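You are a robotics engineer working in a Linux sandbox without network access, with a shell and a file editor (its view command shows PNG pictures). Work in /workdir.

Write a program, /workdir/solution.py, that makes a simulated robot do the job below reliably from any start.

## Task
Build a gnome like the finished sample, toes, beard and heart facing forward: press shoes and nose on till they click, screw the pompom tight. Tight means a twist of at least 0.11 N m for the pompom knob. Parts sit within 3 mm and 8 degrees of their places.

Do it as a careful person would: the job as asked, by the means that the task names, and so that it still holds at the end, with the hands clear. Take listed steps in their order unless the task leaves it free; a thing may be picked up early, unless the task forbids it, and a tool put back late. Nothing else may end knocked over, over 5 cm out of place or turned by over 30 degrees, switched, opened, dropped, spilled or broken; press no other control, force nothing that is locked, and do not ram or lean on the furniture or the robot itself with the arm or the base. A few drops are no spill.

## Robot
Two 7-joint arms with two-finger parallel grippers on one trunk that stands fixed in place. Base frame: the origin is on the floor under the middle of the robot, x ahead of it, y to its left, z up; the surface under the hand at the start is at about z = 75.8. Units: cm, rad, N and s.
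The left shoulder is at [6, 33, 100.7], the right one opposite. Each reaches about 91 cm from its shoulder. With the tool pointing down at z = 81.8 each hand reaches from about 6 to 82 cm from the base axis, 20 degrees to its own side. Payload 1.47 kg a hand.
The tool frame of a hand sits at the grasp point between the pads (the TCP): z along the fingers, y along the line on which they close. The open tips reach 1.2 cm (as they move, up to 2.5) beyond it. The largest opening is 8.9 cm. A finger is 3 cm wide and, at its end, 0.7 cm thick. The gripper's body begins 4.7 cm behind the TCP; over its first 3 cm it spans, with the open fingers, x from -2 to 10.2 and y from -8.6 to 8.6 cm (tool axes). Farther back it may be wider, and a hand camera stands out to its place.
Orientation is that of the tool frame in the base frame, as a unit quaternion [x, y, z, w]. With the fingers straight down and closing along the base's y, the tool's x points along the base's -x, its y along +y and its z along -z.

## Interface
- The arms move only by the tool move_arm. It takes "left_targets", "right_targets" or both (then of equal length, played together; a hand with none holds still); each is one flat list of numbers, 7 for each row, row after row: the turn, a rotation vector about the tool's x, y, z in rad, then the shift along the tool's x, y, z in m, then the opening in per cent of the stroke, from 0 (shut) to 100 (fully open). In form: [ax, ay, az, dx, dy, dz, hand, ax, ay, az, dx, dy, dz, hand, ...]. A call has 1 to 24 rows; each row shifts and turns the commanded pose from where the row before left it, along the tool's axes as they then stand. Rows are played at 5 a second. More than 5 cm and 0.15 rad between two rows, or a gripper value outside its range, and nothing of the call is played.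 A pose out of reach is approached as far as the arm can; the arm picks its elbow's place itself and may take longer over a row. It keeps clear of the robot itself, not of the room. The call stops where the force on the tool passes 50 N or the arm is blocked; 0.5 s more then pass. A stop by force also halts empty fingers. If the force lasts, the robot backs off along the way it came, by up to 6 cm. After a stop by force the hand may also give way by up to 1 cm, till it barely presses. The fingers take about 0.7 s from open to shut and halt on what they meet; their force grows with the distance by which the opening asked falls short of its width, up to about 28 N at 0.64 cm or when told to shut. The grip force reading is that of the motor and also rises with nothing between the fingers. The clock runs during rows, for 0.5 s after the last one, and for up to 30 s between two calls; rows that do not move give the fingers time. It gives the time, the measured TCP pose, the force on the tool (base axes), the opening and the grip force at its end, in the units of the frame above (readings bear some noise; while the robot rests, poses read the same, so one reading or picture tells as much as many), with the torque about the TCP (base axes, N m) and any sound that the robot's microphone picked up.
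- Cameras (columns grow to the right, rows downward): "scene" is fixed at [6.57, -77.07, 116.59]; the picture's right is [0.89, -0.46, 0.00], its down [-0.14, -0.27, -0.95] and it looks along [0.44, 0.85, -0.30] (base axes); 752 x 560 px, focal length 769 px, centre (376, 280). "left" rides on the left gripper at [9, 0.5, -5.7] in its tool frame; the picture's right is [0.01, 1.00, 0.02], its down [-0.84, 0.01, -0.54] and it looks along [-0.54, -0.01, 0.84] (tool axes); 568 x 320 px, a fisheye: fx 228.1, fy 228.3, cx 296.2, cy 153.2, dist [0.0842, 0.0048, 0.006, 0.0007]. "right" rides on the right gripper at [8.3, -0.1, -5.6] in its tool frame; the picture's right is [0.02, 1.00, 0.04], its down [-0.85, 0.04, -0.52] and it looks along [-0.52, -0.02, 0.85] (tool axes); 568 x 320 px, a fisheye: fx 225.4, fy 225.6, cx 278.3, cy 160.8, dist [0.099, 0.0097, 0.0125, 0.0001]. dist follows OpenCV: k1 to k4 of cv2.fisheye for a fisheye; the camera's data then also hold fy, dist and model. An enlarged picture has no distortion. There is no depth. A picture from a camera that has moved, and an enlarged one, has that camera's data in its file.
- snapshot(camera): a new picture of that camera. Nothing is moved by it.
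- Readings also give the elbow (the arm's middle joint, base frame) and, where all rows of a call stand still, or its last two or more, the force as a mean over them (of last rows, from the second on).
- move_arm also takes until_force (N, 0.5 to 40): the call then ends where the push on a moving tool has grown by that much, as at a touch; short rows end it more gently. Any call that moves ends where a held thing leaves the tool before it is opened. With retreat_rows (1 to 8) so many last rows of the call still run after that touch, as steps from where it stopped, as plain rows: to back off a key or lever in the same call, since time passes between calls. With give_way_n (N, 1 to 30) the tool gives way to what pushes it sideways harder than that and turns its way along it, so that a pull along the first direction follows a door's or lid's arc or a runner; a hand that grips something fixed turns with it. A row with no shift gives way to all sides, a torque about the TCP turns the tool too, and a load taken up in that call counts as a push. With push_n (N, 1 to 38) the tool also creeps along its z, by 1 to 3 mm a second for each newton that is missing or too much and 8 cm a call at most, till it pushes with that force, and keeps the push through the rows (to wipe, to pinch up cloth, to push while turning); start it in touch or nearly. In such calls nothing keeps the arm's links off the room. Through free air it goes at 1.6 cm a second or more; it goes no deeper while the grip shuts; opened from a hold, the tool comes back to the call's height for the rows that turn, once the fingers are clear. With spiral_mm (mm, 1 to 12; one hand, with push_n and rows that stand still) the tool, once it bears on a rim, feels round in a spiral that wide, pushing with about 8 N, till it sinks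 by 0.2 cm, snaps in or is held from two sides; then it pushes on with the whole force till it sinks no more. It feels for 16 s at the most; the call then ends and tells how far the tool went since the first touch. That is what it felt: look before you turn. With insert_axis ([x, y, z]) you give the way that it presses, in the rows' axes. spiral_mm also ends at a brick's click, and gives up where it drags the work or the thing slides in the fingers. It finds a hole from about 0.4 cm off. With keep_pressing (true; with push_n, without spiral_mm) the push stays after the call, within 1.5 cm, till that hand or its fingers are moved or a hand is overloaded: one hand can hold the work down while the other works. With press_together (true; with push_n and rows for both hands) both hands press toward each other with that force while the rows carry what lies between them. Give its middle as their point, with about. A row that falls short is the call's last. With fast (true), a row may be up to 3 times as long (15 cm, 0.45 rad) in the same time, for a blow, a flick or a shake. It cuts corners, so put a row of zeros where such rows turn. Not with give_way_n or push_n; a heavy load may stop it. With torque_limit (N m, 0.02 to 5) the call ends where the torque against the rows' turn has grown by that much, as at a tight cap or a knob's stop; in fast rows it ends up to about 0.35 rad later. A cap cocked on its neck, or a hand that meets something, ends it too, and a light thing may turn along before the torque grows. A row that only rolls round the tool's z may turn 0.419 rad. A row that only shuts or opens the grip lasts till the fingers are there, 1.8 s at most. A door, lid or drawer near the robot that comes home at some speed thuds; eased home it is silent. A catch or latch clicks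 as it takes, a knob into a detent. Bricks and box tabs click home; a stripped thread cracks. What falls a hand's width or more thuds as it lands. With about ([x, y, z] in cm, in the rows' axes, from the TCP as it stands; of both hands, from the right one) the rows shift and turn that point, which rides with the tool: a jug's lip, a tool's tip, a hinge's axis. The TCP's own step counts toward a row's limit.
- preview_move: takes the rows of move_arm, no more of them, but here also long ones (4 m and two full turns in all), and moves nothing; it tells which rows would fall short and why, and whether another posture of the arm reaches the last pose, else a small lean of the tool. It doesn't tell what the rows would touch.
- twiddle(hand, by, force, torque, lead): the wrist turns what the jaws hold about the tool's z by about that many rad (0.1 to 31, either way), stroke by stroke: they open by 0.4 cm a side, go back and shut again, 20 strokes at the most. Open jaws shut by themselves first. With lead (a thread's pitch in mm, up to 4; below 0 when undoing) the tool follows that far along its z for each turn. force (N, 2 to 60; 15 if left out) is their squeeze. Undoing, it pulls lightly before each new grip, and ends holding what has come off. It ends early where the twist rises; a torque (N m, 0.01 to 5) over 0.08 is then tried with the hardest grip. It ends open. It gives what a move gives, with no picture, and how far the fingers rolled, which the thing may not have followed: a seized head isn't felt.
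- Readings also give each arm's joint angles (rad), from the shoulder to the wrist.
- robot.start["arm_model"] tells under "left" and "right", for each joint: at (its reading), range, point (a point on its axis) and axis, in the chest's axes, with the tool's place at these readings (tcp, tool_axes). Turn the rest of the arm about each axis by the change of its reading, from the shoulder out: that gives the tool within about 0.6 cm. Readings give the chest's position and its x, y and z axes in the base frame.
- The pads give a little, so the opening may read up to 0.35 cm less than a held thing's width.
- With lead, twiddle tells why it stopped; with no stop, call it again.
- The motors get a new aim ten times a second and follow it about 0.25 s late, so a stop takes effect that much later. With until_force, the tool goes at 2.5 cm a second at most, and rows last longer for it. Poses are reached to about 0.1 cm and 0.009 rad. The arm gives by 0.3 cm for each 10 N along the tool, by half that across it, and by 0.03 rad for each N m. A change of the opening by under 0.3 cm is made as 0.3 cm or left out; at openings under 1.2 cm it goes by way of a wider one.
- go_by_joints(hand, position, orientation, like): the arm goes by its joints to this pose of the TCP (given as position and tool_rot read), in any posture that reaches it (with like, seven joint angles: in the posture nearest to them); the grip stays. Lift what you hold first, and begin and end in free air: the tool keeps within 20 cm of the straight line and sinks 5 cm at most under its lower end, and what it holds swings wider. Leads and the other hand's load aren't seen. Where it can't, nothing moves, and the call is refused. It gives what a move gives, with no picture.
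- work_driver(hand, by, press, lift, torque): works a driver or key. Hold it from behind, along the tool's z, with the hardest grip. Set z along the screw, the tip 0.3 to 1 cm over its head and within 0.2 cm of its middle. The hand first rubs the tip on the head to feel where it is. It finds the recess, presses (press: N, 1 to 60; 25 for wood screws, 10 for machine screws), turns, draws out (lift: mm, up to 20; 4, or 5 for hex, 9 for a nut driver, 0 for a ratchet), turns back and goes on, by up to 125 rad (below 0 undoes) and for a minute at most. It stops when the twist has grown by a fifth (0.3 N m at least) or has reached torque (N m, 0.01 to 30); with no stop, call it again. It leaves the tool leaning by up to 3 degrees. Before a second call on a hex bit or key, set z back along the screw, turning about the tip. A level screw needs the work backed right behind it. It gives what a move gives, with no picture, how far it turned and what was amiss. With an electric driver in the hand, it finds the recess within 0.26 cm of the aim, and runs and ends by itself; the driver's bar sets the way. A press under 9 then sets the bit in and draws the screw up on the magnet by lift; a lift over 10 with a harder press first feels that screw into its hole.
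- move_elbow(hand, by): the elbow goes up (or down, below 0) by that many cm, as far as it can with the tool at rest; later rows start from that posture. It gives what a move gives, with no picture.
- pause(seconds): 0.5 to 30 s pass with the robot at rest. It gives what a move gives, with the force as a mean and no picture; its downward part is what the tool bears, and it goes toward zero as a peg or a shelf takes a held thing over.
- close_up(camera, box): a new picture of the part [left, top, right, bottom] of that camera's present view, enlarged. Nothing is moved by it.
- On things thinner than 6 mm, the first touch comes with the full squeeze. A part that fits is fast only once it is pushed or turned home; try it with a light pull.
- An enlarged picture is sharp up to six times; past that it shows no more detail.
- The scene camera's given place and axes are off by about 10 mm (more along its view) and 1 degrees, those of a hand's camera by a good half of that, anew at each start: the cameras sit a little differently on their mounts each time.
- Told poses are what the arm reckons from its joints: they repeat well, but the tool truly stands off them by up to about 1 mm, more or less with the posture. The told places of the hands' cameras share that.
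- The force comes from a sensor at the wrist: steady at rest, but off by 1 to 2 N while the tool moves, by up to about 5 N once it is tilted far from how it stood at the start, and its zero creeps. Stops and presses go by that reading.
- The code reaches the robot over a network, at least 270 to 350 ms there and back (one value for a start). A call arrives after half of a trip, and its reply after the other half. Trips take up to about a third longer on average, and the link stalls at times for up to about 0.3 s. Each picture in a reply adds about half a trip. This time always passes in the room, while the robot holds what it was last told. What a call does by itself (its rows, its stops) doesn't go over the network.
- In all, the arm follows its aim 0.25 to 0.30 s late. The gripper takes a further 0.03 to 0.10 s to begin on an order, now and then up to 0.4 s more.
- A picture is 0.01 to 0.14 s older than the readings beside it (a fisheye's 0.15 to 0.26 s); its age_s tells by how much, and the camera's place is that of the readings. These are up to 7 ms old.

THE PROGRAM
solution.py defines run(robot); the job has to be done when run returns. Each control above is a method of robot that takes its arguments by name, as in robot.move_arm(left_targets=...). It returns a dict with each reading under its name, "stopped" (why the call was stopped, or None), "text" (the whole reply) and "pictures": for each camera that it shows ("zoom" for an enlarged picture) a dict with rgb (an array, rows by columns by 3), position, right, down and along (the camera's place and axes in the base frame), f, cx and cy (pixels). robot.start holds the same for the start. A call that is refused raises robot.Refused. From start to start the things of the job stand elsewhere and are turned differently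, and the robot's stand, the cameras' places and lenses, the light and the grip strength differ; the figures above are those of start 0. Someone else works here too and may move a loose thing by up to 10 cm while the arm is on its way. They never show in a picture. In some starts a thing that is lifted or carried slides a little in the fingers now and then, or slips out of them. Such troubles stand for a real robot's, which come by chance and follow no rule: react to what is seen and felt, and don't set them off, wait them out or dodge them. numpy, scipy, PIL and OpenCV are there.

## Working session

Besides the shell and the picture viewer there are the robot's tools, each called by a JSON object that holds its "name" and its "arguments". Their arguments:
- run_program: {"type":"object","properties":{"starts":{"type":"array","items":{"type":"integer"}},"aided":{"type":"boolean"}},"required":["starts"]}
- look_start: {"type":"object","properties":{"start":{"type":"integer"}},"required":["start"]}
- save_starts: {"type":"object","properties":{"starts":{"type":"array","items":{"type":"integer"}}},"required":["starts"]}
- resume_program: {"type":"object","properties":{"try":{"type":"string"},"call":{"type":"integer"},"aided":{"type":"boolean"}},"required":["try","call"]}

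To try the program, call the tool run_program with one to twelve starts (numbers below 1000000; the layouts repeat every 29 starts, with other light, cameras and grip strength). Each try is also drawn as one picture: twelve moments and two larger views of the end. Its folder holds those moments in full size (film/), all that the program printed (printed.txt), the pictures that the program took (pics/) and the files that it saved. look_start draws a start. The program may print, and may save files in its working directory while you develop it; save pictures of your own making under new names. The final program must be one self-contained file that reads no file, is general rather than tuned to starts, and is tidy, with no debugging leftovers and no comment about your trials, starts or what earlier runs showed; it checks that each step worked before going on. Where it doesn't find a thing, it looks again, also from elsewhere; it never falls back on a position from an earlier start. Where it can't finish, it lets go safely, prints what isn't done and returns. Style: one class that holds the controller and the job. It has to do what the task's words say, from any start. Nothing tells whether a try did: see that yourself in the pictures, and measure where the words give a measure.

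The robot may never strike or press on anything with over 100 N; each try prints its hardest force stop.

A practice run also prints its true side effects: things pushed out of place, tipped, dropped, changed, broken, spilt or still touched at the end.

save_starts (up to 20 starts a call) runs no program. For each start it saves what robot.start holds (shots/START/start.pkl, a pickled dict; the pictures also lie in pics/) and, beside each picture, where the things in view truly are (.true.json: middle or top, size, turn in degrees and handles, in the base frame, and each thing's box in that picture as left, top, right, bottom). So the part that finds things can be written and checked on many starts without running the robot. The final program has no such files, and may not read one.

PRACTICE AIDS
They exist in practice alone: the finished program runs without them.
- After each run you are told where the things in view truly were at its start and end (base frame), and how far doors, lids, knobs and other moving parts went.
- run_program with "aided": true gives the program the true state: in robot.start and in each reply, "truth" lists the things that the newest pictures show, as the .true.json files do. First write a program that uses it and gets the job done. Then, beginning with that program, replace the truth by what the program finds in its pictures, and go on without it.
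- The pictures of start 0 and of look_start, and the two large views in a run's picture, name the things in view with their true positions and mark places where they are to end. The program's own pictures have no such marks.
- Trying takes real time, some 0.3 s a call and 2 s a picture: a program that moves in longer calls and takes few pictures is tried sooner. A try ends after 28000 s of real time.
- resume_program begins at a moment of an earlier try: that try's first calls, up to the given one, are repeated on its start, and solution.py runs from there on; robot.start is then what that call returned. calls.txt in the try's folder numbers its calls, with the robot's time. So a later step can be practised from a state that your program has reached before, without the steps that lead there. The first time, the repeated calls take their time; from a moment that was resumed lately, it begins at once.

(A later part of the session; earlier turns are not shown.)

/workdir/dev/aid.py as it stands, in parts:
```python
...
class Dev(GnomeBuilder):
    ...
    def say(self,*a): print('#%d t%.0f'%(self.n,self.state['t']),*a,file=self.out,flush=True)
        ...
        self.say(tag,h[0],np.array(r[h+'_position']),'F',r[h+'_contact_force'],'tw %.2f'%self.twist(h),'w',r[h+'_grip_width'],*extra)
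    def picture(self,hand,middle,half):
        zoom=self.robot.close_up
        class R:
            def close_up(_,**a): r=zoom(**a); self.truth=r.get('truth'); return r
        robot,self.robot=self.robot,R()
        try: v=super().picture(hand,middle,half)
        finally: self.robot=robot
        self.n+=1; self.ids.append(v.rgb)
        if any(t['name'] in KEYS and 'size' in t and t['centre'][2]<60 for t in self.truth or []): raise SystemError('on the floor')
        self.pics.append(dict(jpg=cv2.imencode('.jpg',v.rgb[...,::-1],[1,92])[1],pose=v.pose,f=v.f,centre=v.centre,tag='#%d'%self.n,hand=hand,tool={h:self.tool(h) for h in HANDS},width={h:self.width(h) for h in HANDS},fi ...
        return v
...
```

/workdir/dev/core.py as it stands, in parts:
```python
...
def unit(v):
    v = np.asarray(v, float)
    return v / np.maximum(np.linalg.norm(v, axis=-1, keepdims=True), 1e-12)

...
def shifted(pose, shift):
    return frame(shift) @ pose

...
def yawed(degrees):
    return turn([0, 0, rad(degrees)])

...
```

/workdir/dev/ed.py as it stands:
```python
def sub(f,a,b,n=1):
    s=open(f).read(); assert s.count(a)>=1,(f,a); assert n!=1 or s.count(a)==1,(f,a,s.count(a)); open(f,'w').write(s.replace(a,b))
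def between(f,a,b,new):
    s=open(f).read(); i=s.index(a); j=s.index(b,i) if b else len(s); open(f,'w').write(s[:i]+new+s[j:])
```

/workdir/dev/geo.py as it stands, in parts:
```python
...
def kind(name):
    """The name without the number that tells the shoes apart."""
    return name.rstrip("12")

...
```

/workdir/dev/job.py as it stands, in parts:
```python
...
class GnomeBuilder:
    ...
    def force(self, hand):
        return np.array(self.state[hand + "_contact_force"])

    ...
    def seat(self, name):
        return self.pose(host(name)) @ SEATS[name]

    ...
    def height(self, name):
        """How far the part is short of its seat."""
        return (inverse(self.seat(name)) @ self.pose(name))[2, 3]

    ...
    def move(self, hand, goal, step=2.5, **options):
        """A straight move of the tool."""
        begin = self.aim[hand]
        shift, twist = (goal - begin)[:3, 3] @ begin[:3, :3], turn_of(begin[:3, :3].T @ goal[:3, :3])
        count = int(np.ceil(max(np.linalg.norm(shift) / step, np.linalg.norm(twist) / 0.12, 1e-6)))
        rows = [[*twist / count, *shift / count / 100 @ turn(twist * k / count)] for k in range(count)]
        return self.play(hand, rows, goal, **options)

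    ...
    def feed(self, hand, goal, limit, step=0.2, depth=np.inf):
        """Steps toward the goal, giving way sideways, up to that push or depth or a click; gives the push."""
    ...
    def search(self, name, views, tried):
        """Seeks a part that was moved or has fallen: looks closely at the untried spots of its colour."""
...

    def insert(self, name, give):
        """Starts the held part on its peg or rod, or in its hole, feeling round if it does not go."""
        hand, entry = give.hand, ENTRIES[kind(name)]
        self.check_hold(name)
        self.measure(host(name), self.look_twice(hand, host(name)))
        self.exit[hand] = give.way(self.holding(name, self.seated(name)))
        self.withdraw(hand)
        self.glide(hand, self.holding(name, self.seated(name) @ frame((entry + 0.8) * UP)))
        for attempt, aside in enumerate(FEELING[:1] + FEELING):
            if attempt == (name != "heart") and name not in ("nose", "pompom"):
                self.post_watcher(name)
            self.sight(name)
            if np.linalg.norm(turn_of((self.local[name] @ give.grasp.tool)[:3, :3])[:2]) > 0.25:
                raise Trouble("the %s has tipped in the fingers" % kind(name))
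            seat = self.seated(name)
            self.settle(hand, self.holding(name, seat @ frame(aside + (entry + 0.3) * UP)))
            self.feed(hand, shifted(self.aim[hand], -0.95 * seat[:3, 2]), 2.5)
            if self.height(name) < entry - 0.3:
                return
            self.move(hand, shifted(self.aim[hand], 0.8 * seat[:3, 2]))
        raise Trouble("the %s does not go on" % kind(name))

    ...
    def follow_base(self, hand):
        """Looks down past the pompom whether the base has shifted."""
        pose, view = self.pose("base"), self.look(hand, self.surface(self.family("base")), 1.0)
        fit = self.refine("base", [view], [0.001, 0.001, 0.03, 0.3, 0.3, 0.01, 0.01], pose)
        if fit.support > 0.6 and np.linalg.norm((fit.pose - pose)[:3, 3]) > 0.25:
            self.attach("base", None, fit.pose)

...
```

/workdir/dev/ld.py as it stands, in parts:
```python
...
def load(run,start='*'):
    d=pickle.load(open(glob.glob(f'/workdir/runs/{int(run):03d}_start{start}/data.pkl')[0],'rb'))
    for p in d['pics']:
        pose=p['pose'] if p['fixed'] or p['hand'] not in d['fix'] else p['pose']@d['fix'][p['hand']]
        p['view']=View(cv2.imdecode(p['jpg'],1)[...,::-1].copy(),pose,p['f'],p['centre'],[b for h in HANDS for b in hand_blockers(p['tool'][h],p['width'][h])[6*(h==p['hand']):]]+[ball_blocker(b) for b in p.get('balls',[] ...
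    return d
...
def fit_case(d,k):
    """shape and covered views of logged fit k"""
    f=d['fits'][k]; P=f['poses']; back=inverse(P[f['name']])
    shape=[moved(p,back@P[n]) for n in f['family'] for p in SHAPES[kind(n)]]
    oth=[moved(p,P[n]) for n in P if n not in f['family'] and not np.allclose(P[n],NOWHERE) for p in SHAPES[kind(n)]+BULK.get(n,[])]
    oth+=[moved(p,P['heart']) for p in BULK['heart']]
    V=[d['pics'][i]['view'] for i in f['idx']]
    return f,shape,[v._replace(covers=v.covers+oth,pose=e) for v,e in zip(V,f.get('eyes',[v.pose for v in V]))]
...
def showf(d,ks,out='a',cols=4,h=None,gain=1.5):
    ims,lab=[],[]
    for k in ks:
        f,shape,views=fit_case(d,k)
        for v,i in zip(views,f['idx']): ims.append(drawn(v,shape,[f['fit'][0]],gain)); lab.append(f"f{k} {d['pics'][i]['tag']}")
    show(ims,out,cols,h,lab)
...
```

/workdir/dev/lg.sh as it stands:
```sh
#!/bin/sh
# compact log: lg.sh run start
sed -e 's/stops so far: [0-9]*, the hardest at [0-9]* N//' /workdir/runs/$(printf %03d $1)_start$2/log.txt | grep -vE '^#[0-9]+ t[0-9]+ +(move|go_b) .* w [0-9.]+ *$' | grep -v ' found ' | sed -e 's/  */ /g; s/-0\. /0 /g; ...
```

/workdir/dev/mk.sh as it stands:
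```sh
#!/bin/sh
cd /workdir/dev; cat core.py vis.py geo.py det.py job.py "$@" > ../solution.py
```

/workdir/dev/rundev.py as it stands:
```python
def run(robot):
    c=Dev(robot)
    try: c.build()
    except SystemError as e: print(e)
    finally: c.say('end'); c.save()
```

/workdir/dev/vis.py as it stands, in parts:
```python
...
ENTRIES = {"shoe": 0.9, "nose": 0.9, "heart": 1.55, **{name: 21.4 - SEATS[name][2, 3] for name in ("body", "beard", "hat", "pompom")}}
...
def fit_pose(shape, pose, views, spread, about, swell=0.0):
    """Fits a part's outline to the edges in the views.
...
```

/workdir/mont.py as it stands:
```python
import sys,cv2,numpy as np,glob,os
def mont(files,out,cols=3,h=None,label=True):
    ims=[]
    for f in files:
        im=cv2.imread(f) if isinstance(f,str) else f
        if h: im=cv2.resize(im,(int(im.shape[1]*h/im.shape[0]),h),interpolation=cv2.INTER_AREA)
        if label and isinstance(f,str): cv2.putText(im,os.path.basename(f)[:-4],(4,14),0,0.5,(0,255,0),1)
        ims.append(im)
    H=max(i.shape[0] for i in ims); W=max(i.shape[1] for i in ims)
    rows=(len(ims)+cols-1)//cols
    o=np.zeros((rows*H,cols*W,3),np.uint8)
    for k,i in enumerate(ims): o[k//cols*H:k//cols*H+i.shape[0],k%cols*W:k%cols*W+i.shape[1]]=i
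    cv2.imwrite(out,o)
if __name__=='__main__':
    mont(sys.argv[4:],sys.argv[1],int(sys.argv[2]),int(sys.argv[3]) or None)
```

```bash
cd /workdir/dev; ./lg.sh 58 511 | grep -n "pompom\|feed" | tail -75 | head -42 | cut -c1-150
```

```text
29:#206 t335 feed 0.21:0 0.40:0 0.59:0 0.69:0 0.94:0 h 0.27
31:#214 t343 feed 0.13:2 0.14:5 0.15:8 0.17:11 0.18:14 0.28:16 h -0.04
34:#230 t363 feed 0.30:0 0.38:4 0.40:9 0.41:12 0.54:16
56:#356 t559 fit30 pompom None [29.3 -37.64 75.27] -0.0 d [-0.05 -0.03 -0.04] [0 0 0.] sup 0.97 len 19 err [0.1 0.1 0.1]
68:#412 t647 feed 0.26:-0 0.41:-0 0.62:-0 0.73:0 1.01:-0 h 18.49
69:#419 t661 feed 0.19:-0 0.34:0 0.51:-0 0.69:-0 0.87:1 0.87:6 h -0.07
82:#470 t750 feed 0.20:0 0.35:0 0.55:0 0.69:0 0.84:2 0.85:6 h -6.42
92:#509 t803 feed 0.17:0 0.38:0 0.52:0 0.67:2 0.96:-0 h 0.21
94:#513 t808 feed 0.12:0 0.20:5 0.21:7 0.32:9 h -0.10
97:#536 t842 feed 0.23:0 0.47:0 0.69:-1 0.91:0 1.17:-0 1.38:-0 1.67:0 1.92:0 1.94:5 h -2.11
111:#596 t939 feed 0.22:0 0.42:0 0.61:-0 0.75:-0 0.97:-0 h 11.94
113:#604 t955 feed 0.10:-0 0.33:-0 0.54:0 0.69:-0 0.78:2 h -0.14
132:#673 t1065 feed 0.19:1 0.41:0 0.56:0 0.70:0 0.93:0 h 0.90
134:#683 t1075 feed 0.22:1 0.33:1 0.57:0 0.76:0 0.89:2 0.90:6 0.92:11 h -0.02
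151:#748 t1192 feed 0.17:-0 0.40:-0 0.54:-0 0.80:-0 0.95:-0 h 9.35
152:#751 t1199 feed 0.11:0 0.20:2 h 0.52
161:#773 t1236 == pompom
162:#781 t1263 fit103 pompom None [29.38 -37.66 75.25] 165.0 d [-0.08 0 -0.02] [0 0 0.] sup 1.00 len 19 err [0.2 0 0.1]
164:#787 t1271 fit104 pompom right [29.41 -37.6 75.24] 165.0 d [-0.01 -0.06 -0.01] [0 0 -0.] sup 0.99 len 7 err [0.1 0.1 0]
166:#794 t1282 fit106 pompom right [38.04 -10.17 98.91] -143.6 d [0.01 -0.02 0.01] [0 -0.1 0.1] sup 0.96 len 7 err [0 0.1 0]
168:#803 t1291 fit108 pompom right [38.02 -10.21 97.59] -143.6 d [0.02 0 -0.03] [0 0 0.] sup 0.97 len 11 err [0 0.2 0]
170:#808 t1298 feed 0.24:0 0.33:-0 0.54:1 0.55:4 h 0.96
171:#811 t1299 fit110 pompom right [38.07 -10.16 97.14] -143.4 d [0.03 0.02 0] [0 0 0.] sup 0.97 len 11 err [0 0.1 0]
173:#818 t1308 feed 0.25:0 0.47:0 0.55:3 h 1.00
174:#821 t1310 fit112 pompom right [38.14 -10.14 97.31] -143.5 d [0 0.01 -0.02] [0 0 0.1] sup 0.96 len 11 err [0 0.2 0]
176:#826 t1316 feed 0.21:-0 0.40:-0 0.42:2 0.42:6 h 1.07
177:#829 t1318 fit114 pompom right [38.22 -10.16 97.2] -143.4 d [0 0.01 0.05] [0 -0.1 0] sup 0.96 len 11 err [-0.1 0.1 0]
179:#834 t1324 feed 0.25:-0 0.32:-0 0.51:1 0.51:4 h 0.99
180:#837 t1326 fit116 pompom right [37.99 -9.96 97.17] -143.6 d [-0.01 -0.02 0.02] [0.1 0 -0.1] sup 0.98 len 11 err [0 0.1 0.1]
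182:#842 t1332 feed 0.17:-0 0.33:-1 0.42:2 0.48:4 h 1.00
183:#845 t1334 fit118 pompom right [38.02 -10.3 97.11] -143.4 d [0 0.03 -0.05] [-0.1 0 0.1] sup 0.97 len 11 err [0 0.1 0]
185:#852 t1343 feed 0.13:0 0.31:-0 0.39:3 h 1.10
186:#855 t1344 fit120 pompom right [38.3 -9.95 97.31] -143.4 d [0 -0.01 -0.01] [0 0 -0.1] sup 0.96 len 11 err [0 0.2 0]
188:#860 t1351 feed 0.22:0 0.42:-0 0.48:1 0.55:3 h 0.94
189:#863 t1352 fit122 pompom right [37.85 -10.17 97.15] -143.4 d [0.02 0 0.01] [0 0 -0.] sup 0.96 len 11 err [-0.1 0.1 0]
191:#870 t1362 feed 0.24:0 0.33:0 0.34:4 h 1.11
192:#873 t1363 fit124 pompom right [38.22 -10.27 97.3] -143.4 d [-0.03 0.02 0] [0 -0.1 0.1] sup 0.97 len 11 err [0 0.1 0]
194:#880 t1373 feed 0.22:-0 0.36:1 0.40:4 h 1.10
195:#883 t1374 fit126 pompom right [38.06 -9.91 97.29] -143.5 d [0.03 -0.01 0] [0 0 -0.] sup 0.98 len 11 err [0 0.1 0]
197:#891 t1384 feed 0.22:-0 0.42:0 0.51:1 0.60:3 h 0.95
198:#894 t1385 fit128 pompom right [38. -10.24 97.16] -143.6 d [-0.05 -0.01 0.01] [0 0 -0.1] sup 0.95 len 11 err [0 0.2 0.1]
200:#899 t1392 feed 0.10:0 0.34:-0 0.37:4 h 1.11
```

```bash
cd /workdir/dev; grep -n "ENTRIES =" *.py | grep -v "^e" | cut -c1-200; python - <<'EOF'
import glob,re
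for f in sorted(glob.glob('/workdir/runs/0[3-5]*/log.txt')):
    t=open(f).read()
    for part in t.split('== pompom')[1:]:
        hs=[]
        for l in part.split('\n'):
            if ' == ' in l: break
            m=re.search(r'feed (.*) h (-?[\d.]+)',l)
            if m and 0<float(m[2])<2: hs.append(m[2]+'/'+m[1].split()[-1].split(':')[1])
        if hs: print(f.split('/')[3].replace('_start',':'),' '.join(hs),end=' | ')
EOF
echo; ./lg.sh 58 511 | grep -A40 "does not go on" | cut -c1-150 | head -12; ./lg.sh 58 510 | grep -A200 "== pompom" | grep " base " | cut -c1-150
```

```text
vis.py:69:ENTRIES = {"shoe": 0.9, "nose": 0.9, "heart": 1.55, **{name: 21.4 - SEATS[name][2, 3] for name in ("body", "beard", "hat", "pompom")}}
032:310 0.69/1 | 032:316 1.10/3 1.02/3 1.12/3 1.10/3 0.61/1 | 032:318 0.56/0 | 032:344 1.12/3 1.15/4 1.16/4 1.19/3 0.74/4 | 032:346 0.78/4 | 033:347 0.76/3 | 033:350 1.02/5 1.05/5 1.09/4 1.09/3 0.65/2 | 034:345 0.98/3 0.72/3 | 034:348 0.72/3 | 034:351 0.77/3 | 034:352 0.96/4 1.02/5 1.11/4 1.00/6 1.09/4 1.12/4 0.66/1 | 034:357 0.74/3 | 038:382 1.17/3 1.21/4 1.23/5 1.24/5 1.09/4 1.19/5 0.71/2 | 038:383 0.92/3 1.03/3 1.01/4 0.68/2 | 038:384 0.64/1 | 038:385 0.96/3 0.63/1 | 038:387 0.92/4 1.01/4 1.16/3 1.05/5 0.72/2 | 038:388 0.69/1 | 038:389 1.01/4 1.10/3 1.17/3 0.72/3 | 038:390 0.71/1 | 038:391 0.73/3 | 038:393 0.69/2 | 039:411 0.61/1 | 039:412 0.93/4 1.01/3 1.14/3 1.00/4 1.02/5 1.15/3 0.62/3 | 039:414 0.72/3 | 039:423 0.71/2 | 039:424 1.10/3 1.04/6 1.05/3 1.03/6 0.68/2 | 039:426 0.76/3 | 039:427 0.71/3 | 039:428 0.67/2 | 043:429 1.14/3 0.81/3 | 043:430 1.07/5 0.69/2 | 043:431 0.71/5 | 043:432 0.71/3 | 043:433 0.80/4 | 043:435 1.10/3 1.07/3 1.12/3 1.12/3 0.97/4 1.11/3 0.64/1 | 043:436 0.67/3 | 043:437 0.75/3 | 043:438 0.65/2 | 043:439 0.66/2 | 043:447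 0.63/1 | 044:447 1.01/5 0.70/2 | 045:447 0.70/1 | 046:447 0.73/3 | 047:447 1.04/4 1.05/4 1.13/3 0.98/4 1.08/3 1.13/3 0.62/1 | 048:434 0.80/3 | 053:507 1.03/6 0.67/2 | 053:508 0.76/4 | 058:510 0.80/3 | 058:511 0.96/4 1.00/3 1.07/6 0.99/4 1.00/4 1.10/3 0.94/3 1.11/4 1.10/4 0.95/3 1.11/4 1.13/4 1.17/4 1.13/4 1.03/3 | 058:511 0.69/2 | 058:536 1.08/3 1.02/3 1.11/3 1.14/3 0.70/3 | 
#936 t1432 !! the pompom does not go on
#937 t1433 -- set down pompom
#941 t1438 fit138 pompom right [38.93 -45.99 82.82] 164.9 d [0.01 -0.02 0] [0 -0.1 -0.1] sup 0.94 len 7 err [0 0 0.]
#952 t1452 feed 0.20:-0 0.50:-0 0.68:-0 0.97:-0 1.16:0 1.49:0 1.68:-0 1.87:0 1.91:5 h -20.32
#993 t1513 tour left edge 60 table 75.35
#1029 t1564 tour right edge 52 table 75.35
#1029 t1564 fit139 base None [38.11 -10.18 75.41] -173.6 d [0.09 0.08 0.03] [0.1 0 -0.1] sup 0.83 len 349 err [0.2 0.2 0.1] -1
#1029 t1564 fit140 sample None [43.12 31.98 75.3] 174.8 d [0 -0.01 0.01] [0 0 -0.] sup 0.85 len 196 err [0.1 0.3 0] -0
#1029 t1564 fit141 pompom base [38.21 -10.35 95.71] -173.6 d [-0.08 0.23 0.1] [0 0 -0.] sup 0.20 len 37 err [-0.7 35.8 20.5]
#1051 t1599 -- examine142 pompom [39. -46. 76.5] True [39. -46. 76.6] tilt 0 true [([38.9, -46.1, 76.6], 0)]
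#1051 t1599 == pompom
#1059 t1619 fit143 pompom None [39.12 -46.03 75.33] 164.0 d [-0.08 -0.03 0.09] [0 0 0.] sup 1.00 len 19 err [0.2 0.1 0.1]
#768 t1334 fit101 base None [53.62 -6.95 76.43] 160.5 d [-0.09 -0.03 -0.13] [0 0 -0.] sup 0.87 len 19 err [0.3 0.1 0] 1
#778 t1349 fit103 base None [53.46 -6.97 76.4] 160.1 d [0.05 0.04 -0.16] [0.2 -0.1 -0.5] sup 0.79 len 155 err [0.2 0.1 -0.1] 0
#782 t1352 fit105 base None [53.49 -6.96 76.4] 160.1 d [-0.03 -0.01 0] [0 0 0.] sup 0.83 len 10 err [0.2 0.1 -0.1] 0
#800 t1381 fit106 base None [53.44 -7.05 76.4] 159.7 d [0.02 0.1 0] [0 0 -0.3] sup 0.73 len 111 err [0.2 0 -0.1] -0
#819 t1412 fit107 base None [53.47 -6.98 76.4] 160.3 d [0.02 0.03 0] [0 0.1 0.2] sup 0.76 len 108 err [0.1 0 -0.1] 0
#839 t1442 fit108 base None [53.45 -6.98 76.4] 160.2 d [0.04 0.03 0] [0 0.1 0.1] sup 0.76 len 107 err [0.1 0 -0.1] 0
#859 t1473 fit109 base None [53.45 -6.98 76.41] 160.2 d [0.04 0.03 0] [0 0 0.1] sup 0.76 len 104 err [0.1 0 -0.1] 0
#878 t1503 fit110 base None [53.46 -6.95 76.4] 159.9 d [0.04 0 0] [0 0 -0.2] sup 0.74 len 105 err [0.1 0.1 -0.1] -0
#897 t1532 fit111 base None [53.48 -6.93 76.4] 159.9 d [0.02 -0.02 0] [0 0 -0.2] sup 0.73 len 103 err [0.1 0.1 -0.1] -0
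#917 t1562 fit112 base None [53.45 -6.98 76.4] 159.9 d [0.04 0.03 0] [0 0 -0.2] sup 0.72 len 103 err [0.1 0.1 -0.1] -0
#937 t1592 fit113 base None [53.48 -6.95 76.4] 159.8 d [0.02 0 0] [0 0 -0.3] sup 0.71 len 102 err [0.1 0.1 -0.1] -0
#957 t1622 fit114 base None [53.45 -6.96 76.4] 159.9 d [0.04 0.02 0] [0 0 -0.2] sup 0.73 len 101 err [0.1 0.1 -0.1] -0
#1018 t1716 fit115 base None [53.65 -6.98 76.47] 160.1 d [-0.15 -0.04 0.07] [0 0.1 0] sup 0.69 len 265 err [0.2 0 0] 0
#1018 t1716 fit116 hat base [53.62 -6.91 87.92] -95.8 d [-0.05 -0.01 0.05] [-0.1 0 0] sup 0.93 len 57 err [0 0 0.1]
#1018 t1716 fit117 beard base [53.6 -6.98 85.28] 160.9 d [0.03 0.02 0.01] [0.1 -0.1 0.6] sup 0.81 len 70 err [0.1 -0.1 0] -0
#1018 t1716 fit119 heart base [50.78 -11.94 77.16] 160.7 d [-0.01 0.04 0.04] [-1.6 -0.9 1.9] sup 0.95 len 40 err [0.1 -0.1 0.1] 180
#1018 t1716 fit120 pompom base [53.62 -6.98 96.64] 160.1 d [-0.02 0.02 -0.03] [0 0 0.] sup 0.90 len 18 err [0 -0.1 0]
#1018 t1716 fit121 shoe1 base [48.65 -7.29 78.66] 160.3 d [-0.01 -0.01 0] [0 0 0.2] sup 0.87 len 28 err [0 -0.1 0] 0
#1018 t1716 fit122 shoe2 base [50.03 -3.52 78.67] 160.1 d [-0.03 -0.02 0.01] [0 0 0.5] sup 0.91 len 28 err [0.1 0 0] 0
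```

```bash
cd /workdir/dev; cat > t_pom2.py <<'EOF'
exec(open('ld.py').read()); import re,os
np.set_printoptions(precision=2,suppress=True,linewidth=220)
for f in sorted(glob.glob('/workdir/runs/0[3-5]*/log.txt')):
    t=open(f).read(); parts=t.split('== pompom')[1:]
    if not parts or not os.path.exists(f[:-7]+'data.pkl'): continue
    A=[]
    for l in parts[0].split('\n'):
        if ' == ' in l: break
        m=re.search(r'^#(\d+).*feed (.*) h (-?[\d.]+)',l)
        if m and 0<float(m[3])<2: A.append((int(m[1]),len(m[2].split()),float(m[3])))
    if len(A)<4 or f.split('/')[3][:3] in('032','033','034','047'): continue
    L={n:(a,r) for n,c,a,r in pickle.load(open(f[:-7]+'data.pkl','rb'))['log']}
    h='left' if 'left_targets' in L[A[0][0]][0] else 'right'
    def tip(r): return np.array(r[h+'_position'])+3*Rotation.from_quat(r[h+'_tool_rot']).as_matrix()[:,2]
    ref=tip(L[A[-1][0] if A[-1][2]<.9 else A[0][0]][1]); print(f.split('/')[3],h,'x',Rotation.from_quat(L[A[0][0]][1][h+'_tool_rot']).as_matrix()[:2,0])
    print('   ',' '.join('(%d,%d)h%.2f F%.1f,%.1f'%(*np.rint(100*(tip(L[n][1])-ref)[:2]),hh,*(np.array(L[n][1][h+'_contact_force'])-L[n-k+1][1][h+'_contact_force'])[:2]) for n,k,hh in A))
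EOF
OMP_NUM_THREADS=1 python t_pom2.py
```

```text
038_start382 right x [0.81 0.59]
    (12,6)h1.17 F-0.9,-0.5 (23,5)h1.21 F-0.3,-0.3 (25,4)h1.23 F-1.0,-0.9 (8,17)h1.24 F-1.0,-0.5 (14,-11)h1.09 F-1.6,-0.7 (27,14)h1.19 F-0.8,-0.5 (0,0)h0.71 F-0.5,-0.3
038_start383 left x [ 0.46 -0.89]
    (-14,-3)h0.92 F-0.5,0.4 (-3,-4)h1.03 F-0.6,0.6 (-7,-5)h1.01 F0.1,1.6 (0,0)h0.68 F-1.9,1.0
038_start389 left x [ 0.81 -0.59]
    (3,-11)h1.01 F-1.0,0.8 (8,-16)h1.10 F-0.3,0.7 (11,-24)h1.17 F-0.4,0.3 (0,0)h0.72 F-1.4,1.5
039_start412 left x [ 0.45 -0.89]
    (-3,-17)h0.93 F-1.1,1.1 (-5,-18)h1.01 F0.0,1.1 (-8,-31)h1.14 F0.2,0.2 (5,-17)h1.00 F-1.4,1.4 (-16,-18)h1.02 F0.9,0.4 (7,-37)h1.15 F-0.2,0.4 (0,0)h0.62 F-0.1,-0.2
039_start424 right x [0.79 0.62]
    (7,14)h1.10 F-1.2,-0.6 (8,16)h1.04 F-1.4,-1.0 (16,10)h1.05 F-0.6,0.4 (1,18)h1.03 F-0.6,-1.9 (0,0)h0.68 F-0.4,-1.9
043_start435 left x [ 0.81 -0.58]
    (10,-20)h1.10 F0.0,-0.2 (12,-15)h1.07 F-0.4,0.7 (11,-25)h1.12 F-0.3,0.0 (19,-8)h1.12 F-0.9,0.7 (-8,-13)h0.97 F0.1,1.1 (20,-28)h1.11 F-0.5,0.2 (0,0)h0.64 F0.3,1.0
058_start511 right x [0.81 0.59]
    (0,0)h0.96 F-1.5,-1.1 (5,13)h1.00 F-1.0,-0.4 (22,3)h1.07 F-1.1,-1.3 (-2,14)h0.99 F-1.1,-0.7 (1,-1)h1.00 F-1.5,0.3 (27,28)h1.10 F-0.6,-1.2 (-13,4)h0.94 F0.7,0.6 (20,-8)h1.11 F-0.4,-0.3 (2,26)h1.10 F-0.4,-0.6 (-3,-4)h0.95 F-0.1,1.4 (28,15)h1.11 F-0.6,-0.7 (-18,25)h1.13 F-0.5,-0.6 (13,-16)h1.17 F-0.8,-0.8 (21,40)h1.13 F-0.9,-0.8 (-18,0)h1.03 F1.0,0.1
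058_start536 left x [ 0.71 -0.7 ]
    (15,-9)h1.08 F-0.8,0.4 (12,-8)h1.02 F-0.7,0.4 (15,-15)h1.11 F-0.4,0.6 (20,-2)h1.14 F-1.3,-0.2 (0,0)h0.70 F-0.9,1.8
```

```bash
cd /workdir/dev; python - <<'EOF'
import glob,re,collections
D=collections.defaultdict(list)
for f in sorted(glob.glob('/workdir/runs/0*/printed.txt')):
    run,s=re.match(r'(\d+)_start(\d+)',f.split('/')[3]).groups(); run=int(run); s=int(s)
    if run not in (13,15,16,17,26,32,33,34,38,39,43,52,53,58): continue
    t=open(f).read(); 
    try: t+=open(f[:-11]+'log.txt').read()
    except: pass
    D[s%29].append('%d/%d:%s'%(run,s,','.join(sorted(set(re.findall(r'(\w+) slipped',t))))))
for k in sorted(D): print(k,*D[k])
EOF
for a in "39 418" "53 505"; do ./lg.sh $a | grep -m1 -B7 "nose slipped\|nose: " | cut -c1-150; echo; done
```

```text
0 33/348: 34/348: 43/435:
1 33/349: 34/349:hat 43/436:
2 13/292:heart 33/350: 43/437:
3 33/351: 34/351:body,hat 43/438:
4 13/294:heart 16/294: 33/352:shoe 34/352: 43/439:
5 13/295: 15/295: 38/382: 39/411:
6 13/296:heart 38/383:shoe 39/412:
7 13/297:hat 38/384: 52/500:
8 13/298: 38/385: 39/414: 52/501:
9 13/299: 34/357: 52/502:
10 13/300: 34/358: 38/387: 52/503:
11 13/301: 38/388: 52/504:
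12 13/302:heart 38/389:body 39/418: 43/447: 52/505: 53/505:nose,shoe 58/534:nose
13 17/303: 38/390: 52/506:
14 17/304: 38/391: 52/507:heart 53/507:body 58/536:
15 17/305: 52/508: 53/508:heart
16 17/306: 38/393: 52/509:
17 17/307:body 39/423: 58/510:
18 17/308:pompom 39/424: 58/511:
19 17/309: 39/425:
20 17/310: 32/310: 39/426:
21 26/340: 32/340: 33/340: 34/340:shoe 39/427:
22 26/341: 39/428:
23 26/342: 43/429:hat
24 26/343: 43/430:
25 26/315:hat 32/344: 43/431:body,hat
26 26/316: 32/316:heart 32/345: 33/345: 34/345: 43/432:
27 26/317: 32/346: 43/433:
28 26/318: 32/318: 32/347: 33/347: 43/434:heart

#495 t837 fit53 hat None [64.75 -38.94 75.58] 0.0 d [0 0 0.] [0 0 -0.] sup 0.00 len 0 err [-0.1 0.1 0.1]
#499 t844 fit54 beard right [53.37 -27.82 83.] 89.6 d [-0.01 0.02 -0.02] [0 -0.2 -0.1] sup 0.92 len 19 err [0.1 0 0] -0
#505 t852 feed 0.11:-0 0.32:0 0.46:-0 0.69:-0 0.72:3 h -6.34
#513 t864 fit55 nose None [37.78 11.06 75.59] 150.0 d [-0.07 -0.02 -0.03] [0 0 0.] sup 1.00 len 14 err [0 0 0.1]
#518 t872 grip l [37.81 11.13 78.35] F [-0.5, -0.3, 0.1] tw 0.01 w 2.13 G 28.1 tilt -0
#519 t872 fit56 nose left [37.81 11.09 75.57] 150.7 d [-0.02 -0.05 -0.02] [0 0 0.7] sup 0.98 len 5 err [0 0 0.1]
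#520 t875 move l [37.79 11.13 81.98] F [-0.2, 0.0, -0.4] tw -0.00 w 0.0 heard: thud, thud stopped in row 4 (left hand): the held thing left the tool; 
#520 t875 !! the nose slipped out
```

```bash
cd /workdir/dev; cat ../runs/039_start418/printed.txt; ./lg.sh 39 418 | grep -m1 -A24 "== nose" | cut -c1-150 | tail -19; python - <<'EOF'
import glob,re
for f in sorted(glob.glob('/workdir/runs/0[1-5]*/log.txt')):
    run=int(f.split('/')[3][:3])
    if run not in (17,26,32,33,34,38,39,43,53,58): continue
    L=open(f).read().split('\n')
    for i,l in enumerate(L):
        if 'slipped out' in l:
            g=[x for x in L[:i] if ' grip ' in x][-1]; p=[x for x in L[:i] if re.search(r'(move|go_b) [lr] \[',x)][-1]
            z=lambda x:float(re.search(r'\[([^\]]*)\]',x)[1].split()[2]); t=lambda x:int(re.search(r' t(\d+)',x)[1])
            print(f.split('/')[3],l.split()[-3],p.split()[2],'dz %.1f dt %d'%(z(p)-z(g),t(p)-t(g)),end=' | ')
EOF
```

```text
nose: the nose is not where it was
on the floor
#337 t596 fit39 beard right [52.64 -27.76 82.99] 89.8 d [-0.13 0 -0.04] [0.2 0.2 -0.1] sup 0.84 len 19 err [0 0 0.] -0
#344 t607 feed 0.20:-0 0.40:0 0.53:0 0.73:-0 0.89:2 0.89:5 h -6.64
#352 t619 fit40 nose None [37.71 11.13 75.57] 150.0 d [-0.09 -0.05 0] [0 0 -0.] sup 1.00 len 14 err [-0.1 0.1 0.1]
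#359 t631 grip l [37.62 11.15 78.34] F [0.7, 0.2, -0.2] tw -0.00 w 2.12 G 28.1 tilt -0
#360 t631 fit41 nose left [37.71 11.08 75.55] 149.4 d [-0.02 0.04 -0.02] [0 0 -0.6] sup 0.98 len 5 err [-0.1 0.1 0]
#362 t635 fit42 base None [55.92 -4.38 75.62] 9.0 d [0.08 -0.03 0] [0 0 0.] sup 0.91 len 7 err [-0.1 -0.1 0.1] 0
#363 t635 fit43 hat None [64.64 -39.01 75.63] 0.0 d [0 0 -0.] [0 0 0.] sup 0.00 len 0 err [-0.1 0 0.1]
#368 t644 fit44 nose left [52.62 -25.31 86.85] -89.6 d [-0.02 -0.02 -0.07] [-0.1 0 0.4] sup 0.98 len 5 err [0 0 -0.]
#373 t650 fit45 beard right [52.56 -27.82 77.95] 89.8 d [0.06 0.14 -0.02] [0 -1.2 -0.1] sup 0.80 len 105 err [0 0.1 0] -0
#377 t655 fit46 nose left [52.5 -27.16 82.98] -89.2 d [0.01 -0.01 0.08] [0 0.1 0.2] sup 1.00 len 8 err [0 0 -0.]
#377 t655 fit47 beard right [52.59 -27.85 77.97] 89.8 d [0 -0.03 0.03] [0 0 0.] sup 0.80 len 17 err [0 0 0.] -0
#383 t663 feed 0.20:-0 0.41:-0 0.65:-0 0.81:-0 0.95:-0 h 0.27
#390 t671 feed 0.11:2 0.12:5 0.14:7 0.20:8 0.22:12 0.33:11 0.40:13 h -0.01
#398 t682 fit48 nose beard [52.59 -28.13 81.58] -89.0 d [0.21 -0.01 0.14] [0 0 -0.] sup 0.99 len 14 err [0 0.1 0]
#414 t702 feed 0.32:0 0.54:1 0.58:5 0.63:8 0.65:11 0.72:12 0.75:15 0.86:17 0.95:19 1.06:21 1.15:22
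#416 t706 -- push lean 0
#421 t711 fit49 nose beard [52.57 -29. 81.7] -88.9 d [1.15 0.02 -0.07] [0 0 -0.] sup 1.00 len 13 err [0 0.1 0]
#421 t711 !! the nose is not where it was
#428 t728 -- set down beard
017_start307 body go_b dz 14.8 dt 8 | 017_start308 pompom go_b dz 23.5 dt 9 | 026_start315 hat go_b dz 14.0 dt 8 | 032_start316 heart go_b dz 12.8 dt 8 | 033_start352 shoe move dz 3.6 dt 22 | 034_start340 shoe go_b dz 13.5 dt 9 | 034_start349 hat go_b dz 13.1 dt 9 | 034_start351 body go_b dz 13.8 dt 10 | 034_start351 hat move dz 7.0 dt 4 | 038_start383 shoe move dz 2.7 dt 2 | 038_start389 body move dz 5.8 dt 3 | 043_start429 hat move dz 5.2 dt 4 | 043_start429 hat go_b dz 12.3 dt 6 | 043_start431 body move dz 25.6 dt 22 | 043_start431 hat go_b dz 14.0 dt 7 | 043_start431 hat move dz 4.0 dt 3 | 043_start434 heart move dz 2.5 dt 2 | 043_start434 heart go_b dz 20.7 dt 8 | 053_start505 shoe move dz 4.8 dt 3 | 053_start505 nose move dz 3.6 dt 3 | 053_start507 body move dz 5.2 dt 3 | 053_start507 body move dz 4.8 dt 4 | 053_start508 heart move dz 5.5 dt 4 | 058_start534 nose go_b dz 15.8 dt 10 | 
```

```bash
cd /workdir/dev; cat > e24.py <<'EOF'
from ed import *
sub('job.py','''            self.feed(hand, shifted(self.aim[hand], -0.95 * seat[:3, 2]), 2.5)
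            if self.height(name) < entry - 0.3:
                return
''','''            if self.enter(name, seat[:3, 2]):
                return
''')
sub('job.py','''    def insert(self, name, give):''','''    def enter(self, name, axis):
        """Lowers the held part into its seat's mouth, following the side force of a chamfer; tells whether it is in."""
        hand, inside = self.parent[name], ENTRIES[kind(name)] - 0.3
        zero = self.force(hand)
        self.feed(hand, shifted(self.aim[hand], -0.95 * axis), 2.5)
        for _ in range(7):
            push = (self.force(hand) - zero) @ axis
            side = self.force(hand) - zero - push * axis
            if self.height(name) < inside or push > 2 and np.linalg.norm(side) < 0.4:
                break
            self.move(hand, shifted(self.aim[hand], 0.08 * unit(side) if push > 2 else -0.15 * axis), rest=0)
        return self.height(name) < inside

    def insert(self, name, give):''')
EOF
python e24.py; cat > t_follow.py <<'EOF'
exec(open('ld.py').read())
np.set_printoptions(precision=2,suppress=True,linewidth=220)
for s in (510,511,536):
    d=load(58,s); ks=[k for k,f in enumerate(d['fits']) if f['name']=='base' and 'pompom' in f['family'] and len(f['idx'])==1]
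    print(s,[ '%.2f'%d['fits'][k]['fit'][2] for k in ks], np.array([d['fits'][k]['fit'][0][:2,3] for k in ks]).std(0))
    f,shape,views=fit_case(d,ks[3]); P=f['fit'][0]
    for r in (0.4,0.8,1.2,1.8):
        o=''
        for a in range(0,360,60):
            g=shifted(P,yawed(a)@(r,0,0)); sp=[0.001, 0.001, 0.03, 0.3, 0.3, 0.01, 0.01]
            b=fit_pose(shape,g,views,sp,g,0.0)
            if b.support<.78:
                c=fit_pose(shape,g,views,np.r_[2.5*np.array(sp[:6]),sp[6]],g,0.0); b=c if c.support>b.support+.07 else b
            o+=' %.2f/%.2f'%(np.linalg.norm((b.pose-P)[:3,3]),b.support)
        print('  ',r,o)
showf(d,ks[:1]+ks[-1:],cols=2)
EOF
OMP_NUM_THREADS=1 python t_follow.py
```

```text
510 ['0.73', '0.76', '0.76', '0.76', '0.74', '0.73', '0.72', '0.71', '0.73'] [0.01 0.03]
   0.4  0.01/0.76 0.01/0.76 0.01/0.76 0.01/0.76 0.01/0.77 0.01/0.76
   0.8  0.01/0.77 0.01/0.77 0.01/0.77 0.01/0.76 0.00/0.76 0.01/0.76
   1.2  0.01/0.76 0.02/0.77 0.01/0.76 0.00/0.76 0.00/0.77 0.01/0.76
   1.8  0.05/0.78 0.05/0.79 0.04/0.78 0.04/0.78 0.01/0.75 0.04/0.78
511 ['0.79', '0.75', '0.73', '0.75', '0.71', '0.73', '0.73', '0.71', '0.68'] [0.04 0.02]
   0.4  0.01/0.74 0.02/0.74 0.02/0.74 0.02/0.73 0.01/0.74 0.01/0.73
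   0.8  0.02/0.74 0.02/0.73 0.02/0.73 0.01/0.73 0.01/0.73 0.01/0.74
   1.2  0.01/0.74 0.02/0.74 0.02/0.73 0.02/0.74 0.01/0.74 0.01/0.74
   1.8  0.04/0.74 0.04/0.74 0.04/0.75 0.04/0.74 0.04/0.74 0.04/0.74
536 ['0.71', '0.78', '0.78', '0.80', '0.79', '0.79', '0.80', '0.79', '0.75'] [0.02 0.04]
   0.4  0.02/0.79 0.02/0.79 0.01/0.79 0.01/0.79 0.01/0.78 0.01/0.79
   0.8  0.02/0.79 0.02/0.79 0.01/0.79 0.01/0.79 0.01/0.79 0.02/0.78
   1.2  0.02/0.79 0.01/0.79 0.02/0.79 0.01/0.78 0.01/0.79 0.02/0.79
   1.8  0.03/0.80 0.03/0.80 0.03/0.80 0.03/0.79 0.01/0.79 0.03/0.79
```

View /workdir/pics/a.png

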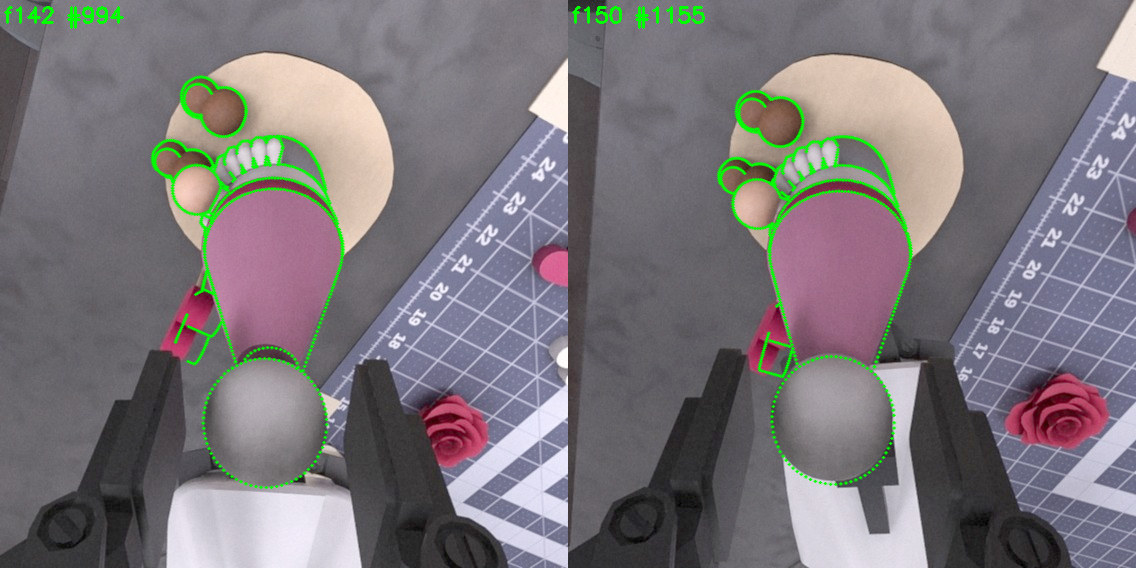

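```bash
cd /workdir/dev; python - <<'EOF'
from ed import *
sub('job.py','if fit.support > 0.6 and np.linalg.norm((fit.pose','if fit.support > 0.55 and np.linalg.norm((fit.pose')
sub('aid.py','    def picture(self,hand,middle,half):','''    def enter(self,name,axis):
        n=self.n; r=super().enter(name,axis); self.say('-- enter',name,r,'calls',self.n-n,'h %.2f'%self.height(name)); return r
    def picture(self,hand,middle,half):''')
EOF
./mk.sh aid.py rundev.py; OMP_NUM_THREADS=1 python -u mock.py 5 2>&1 | tail -1
```

```text
5 sho:l0.4>1.1 t21 P21 sho:r0.4>1.0 t21 P21 bod:r0.0>0.2 bea:l0.2>0.7 nos:r0.0>0.0 t-0 P0 [>-0.1]B bea:l0.0>0.1' hea:l0.3>1.5' hat:r0.0>1.0 pom:r0.0>0.0 steady 457 calls 44s
```

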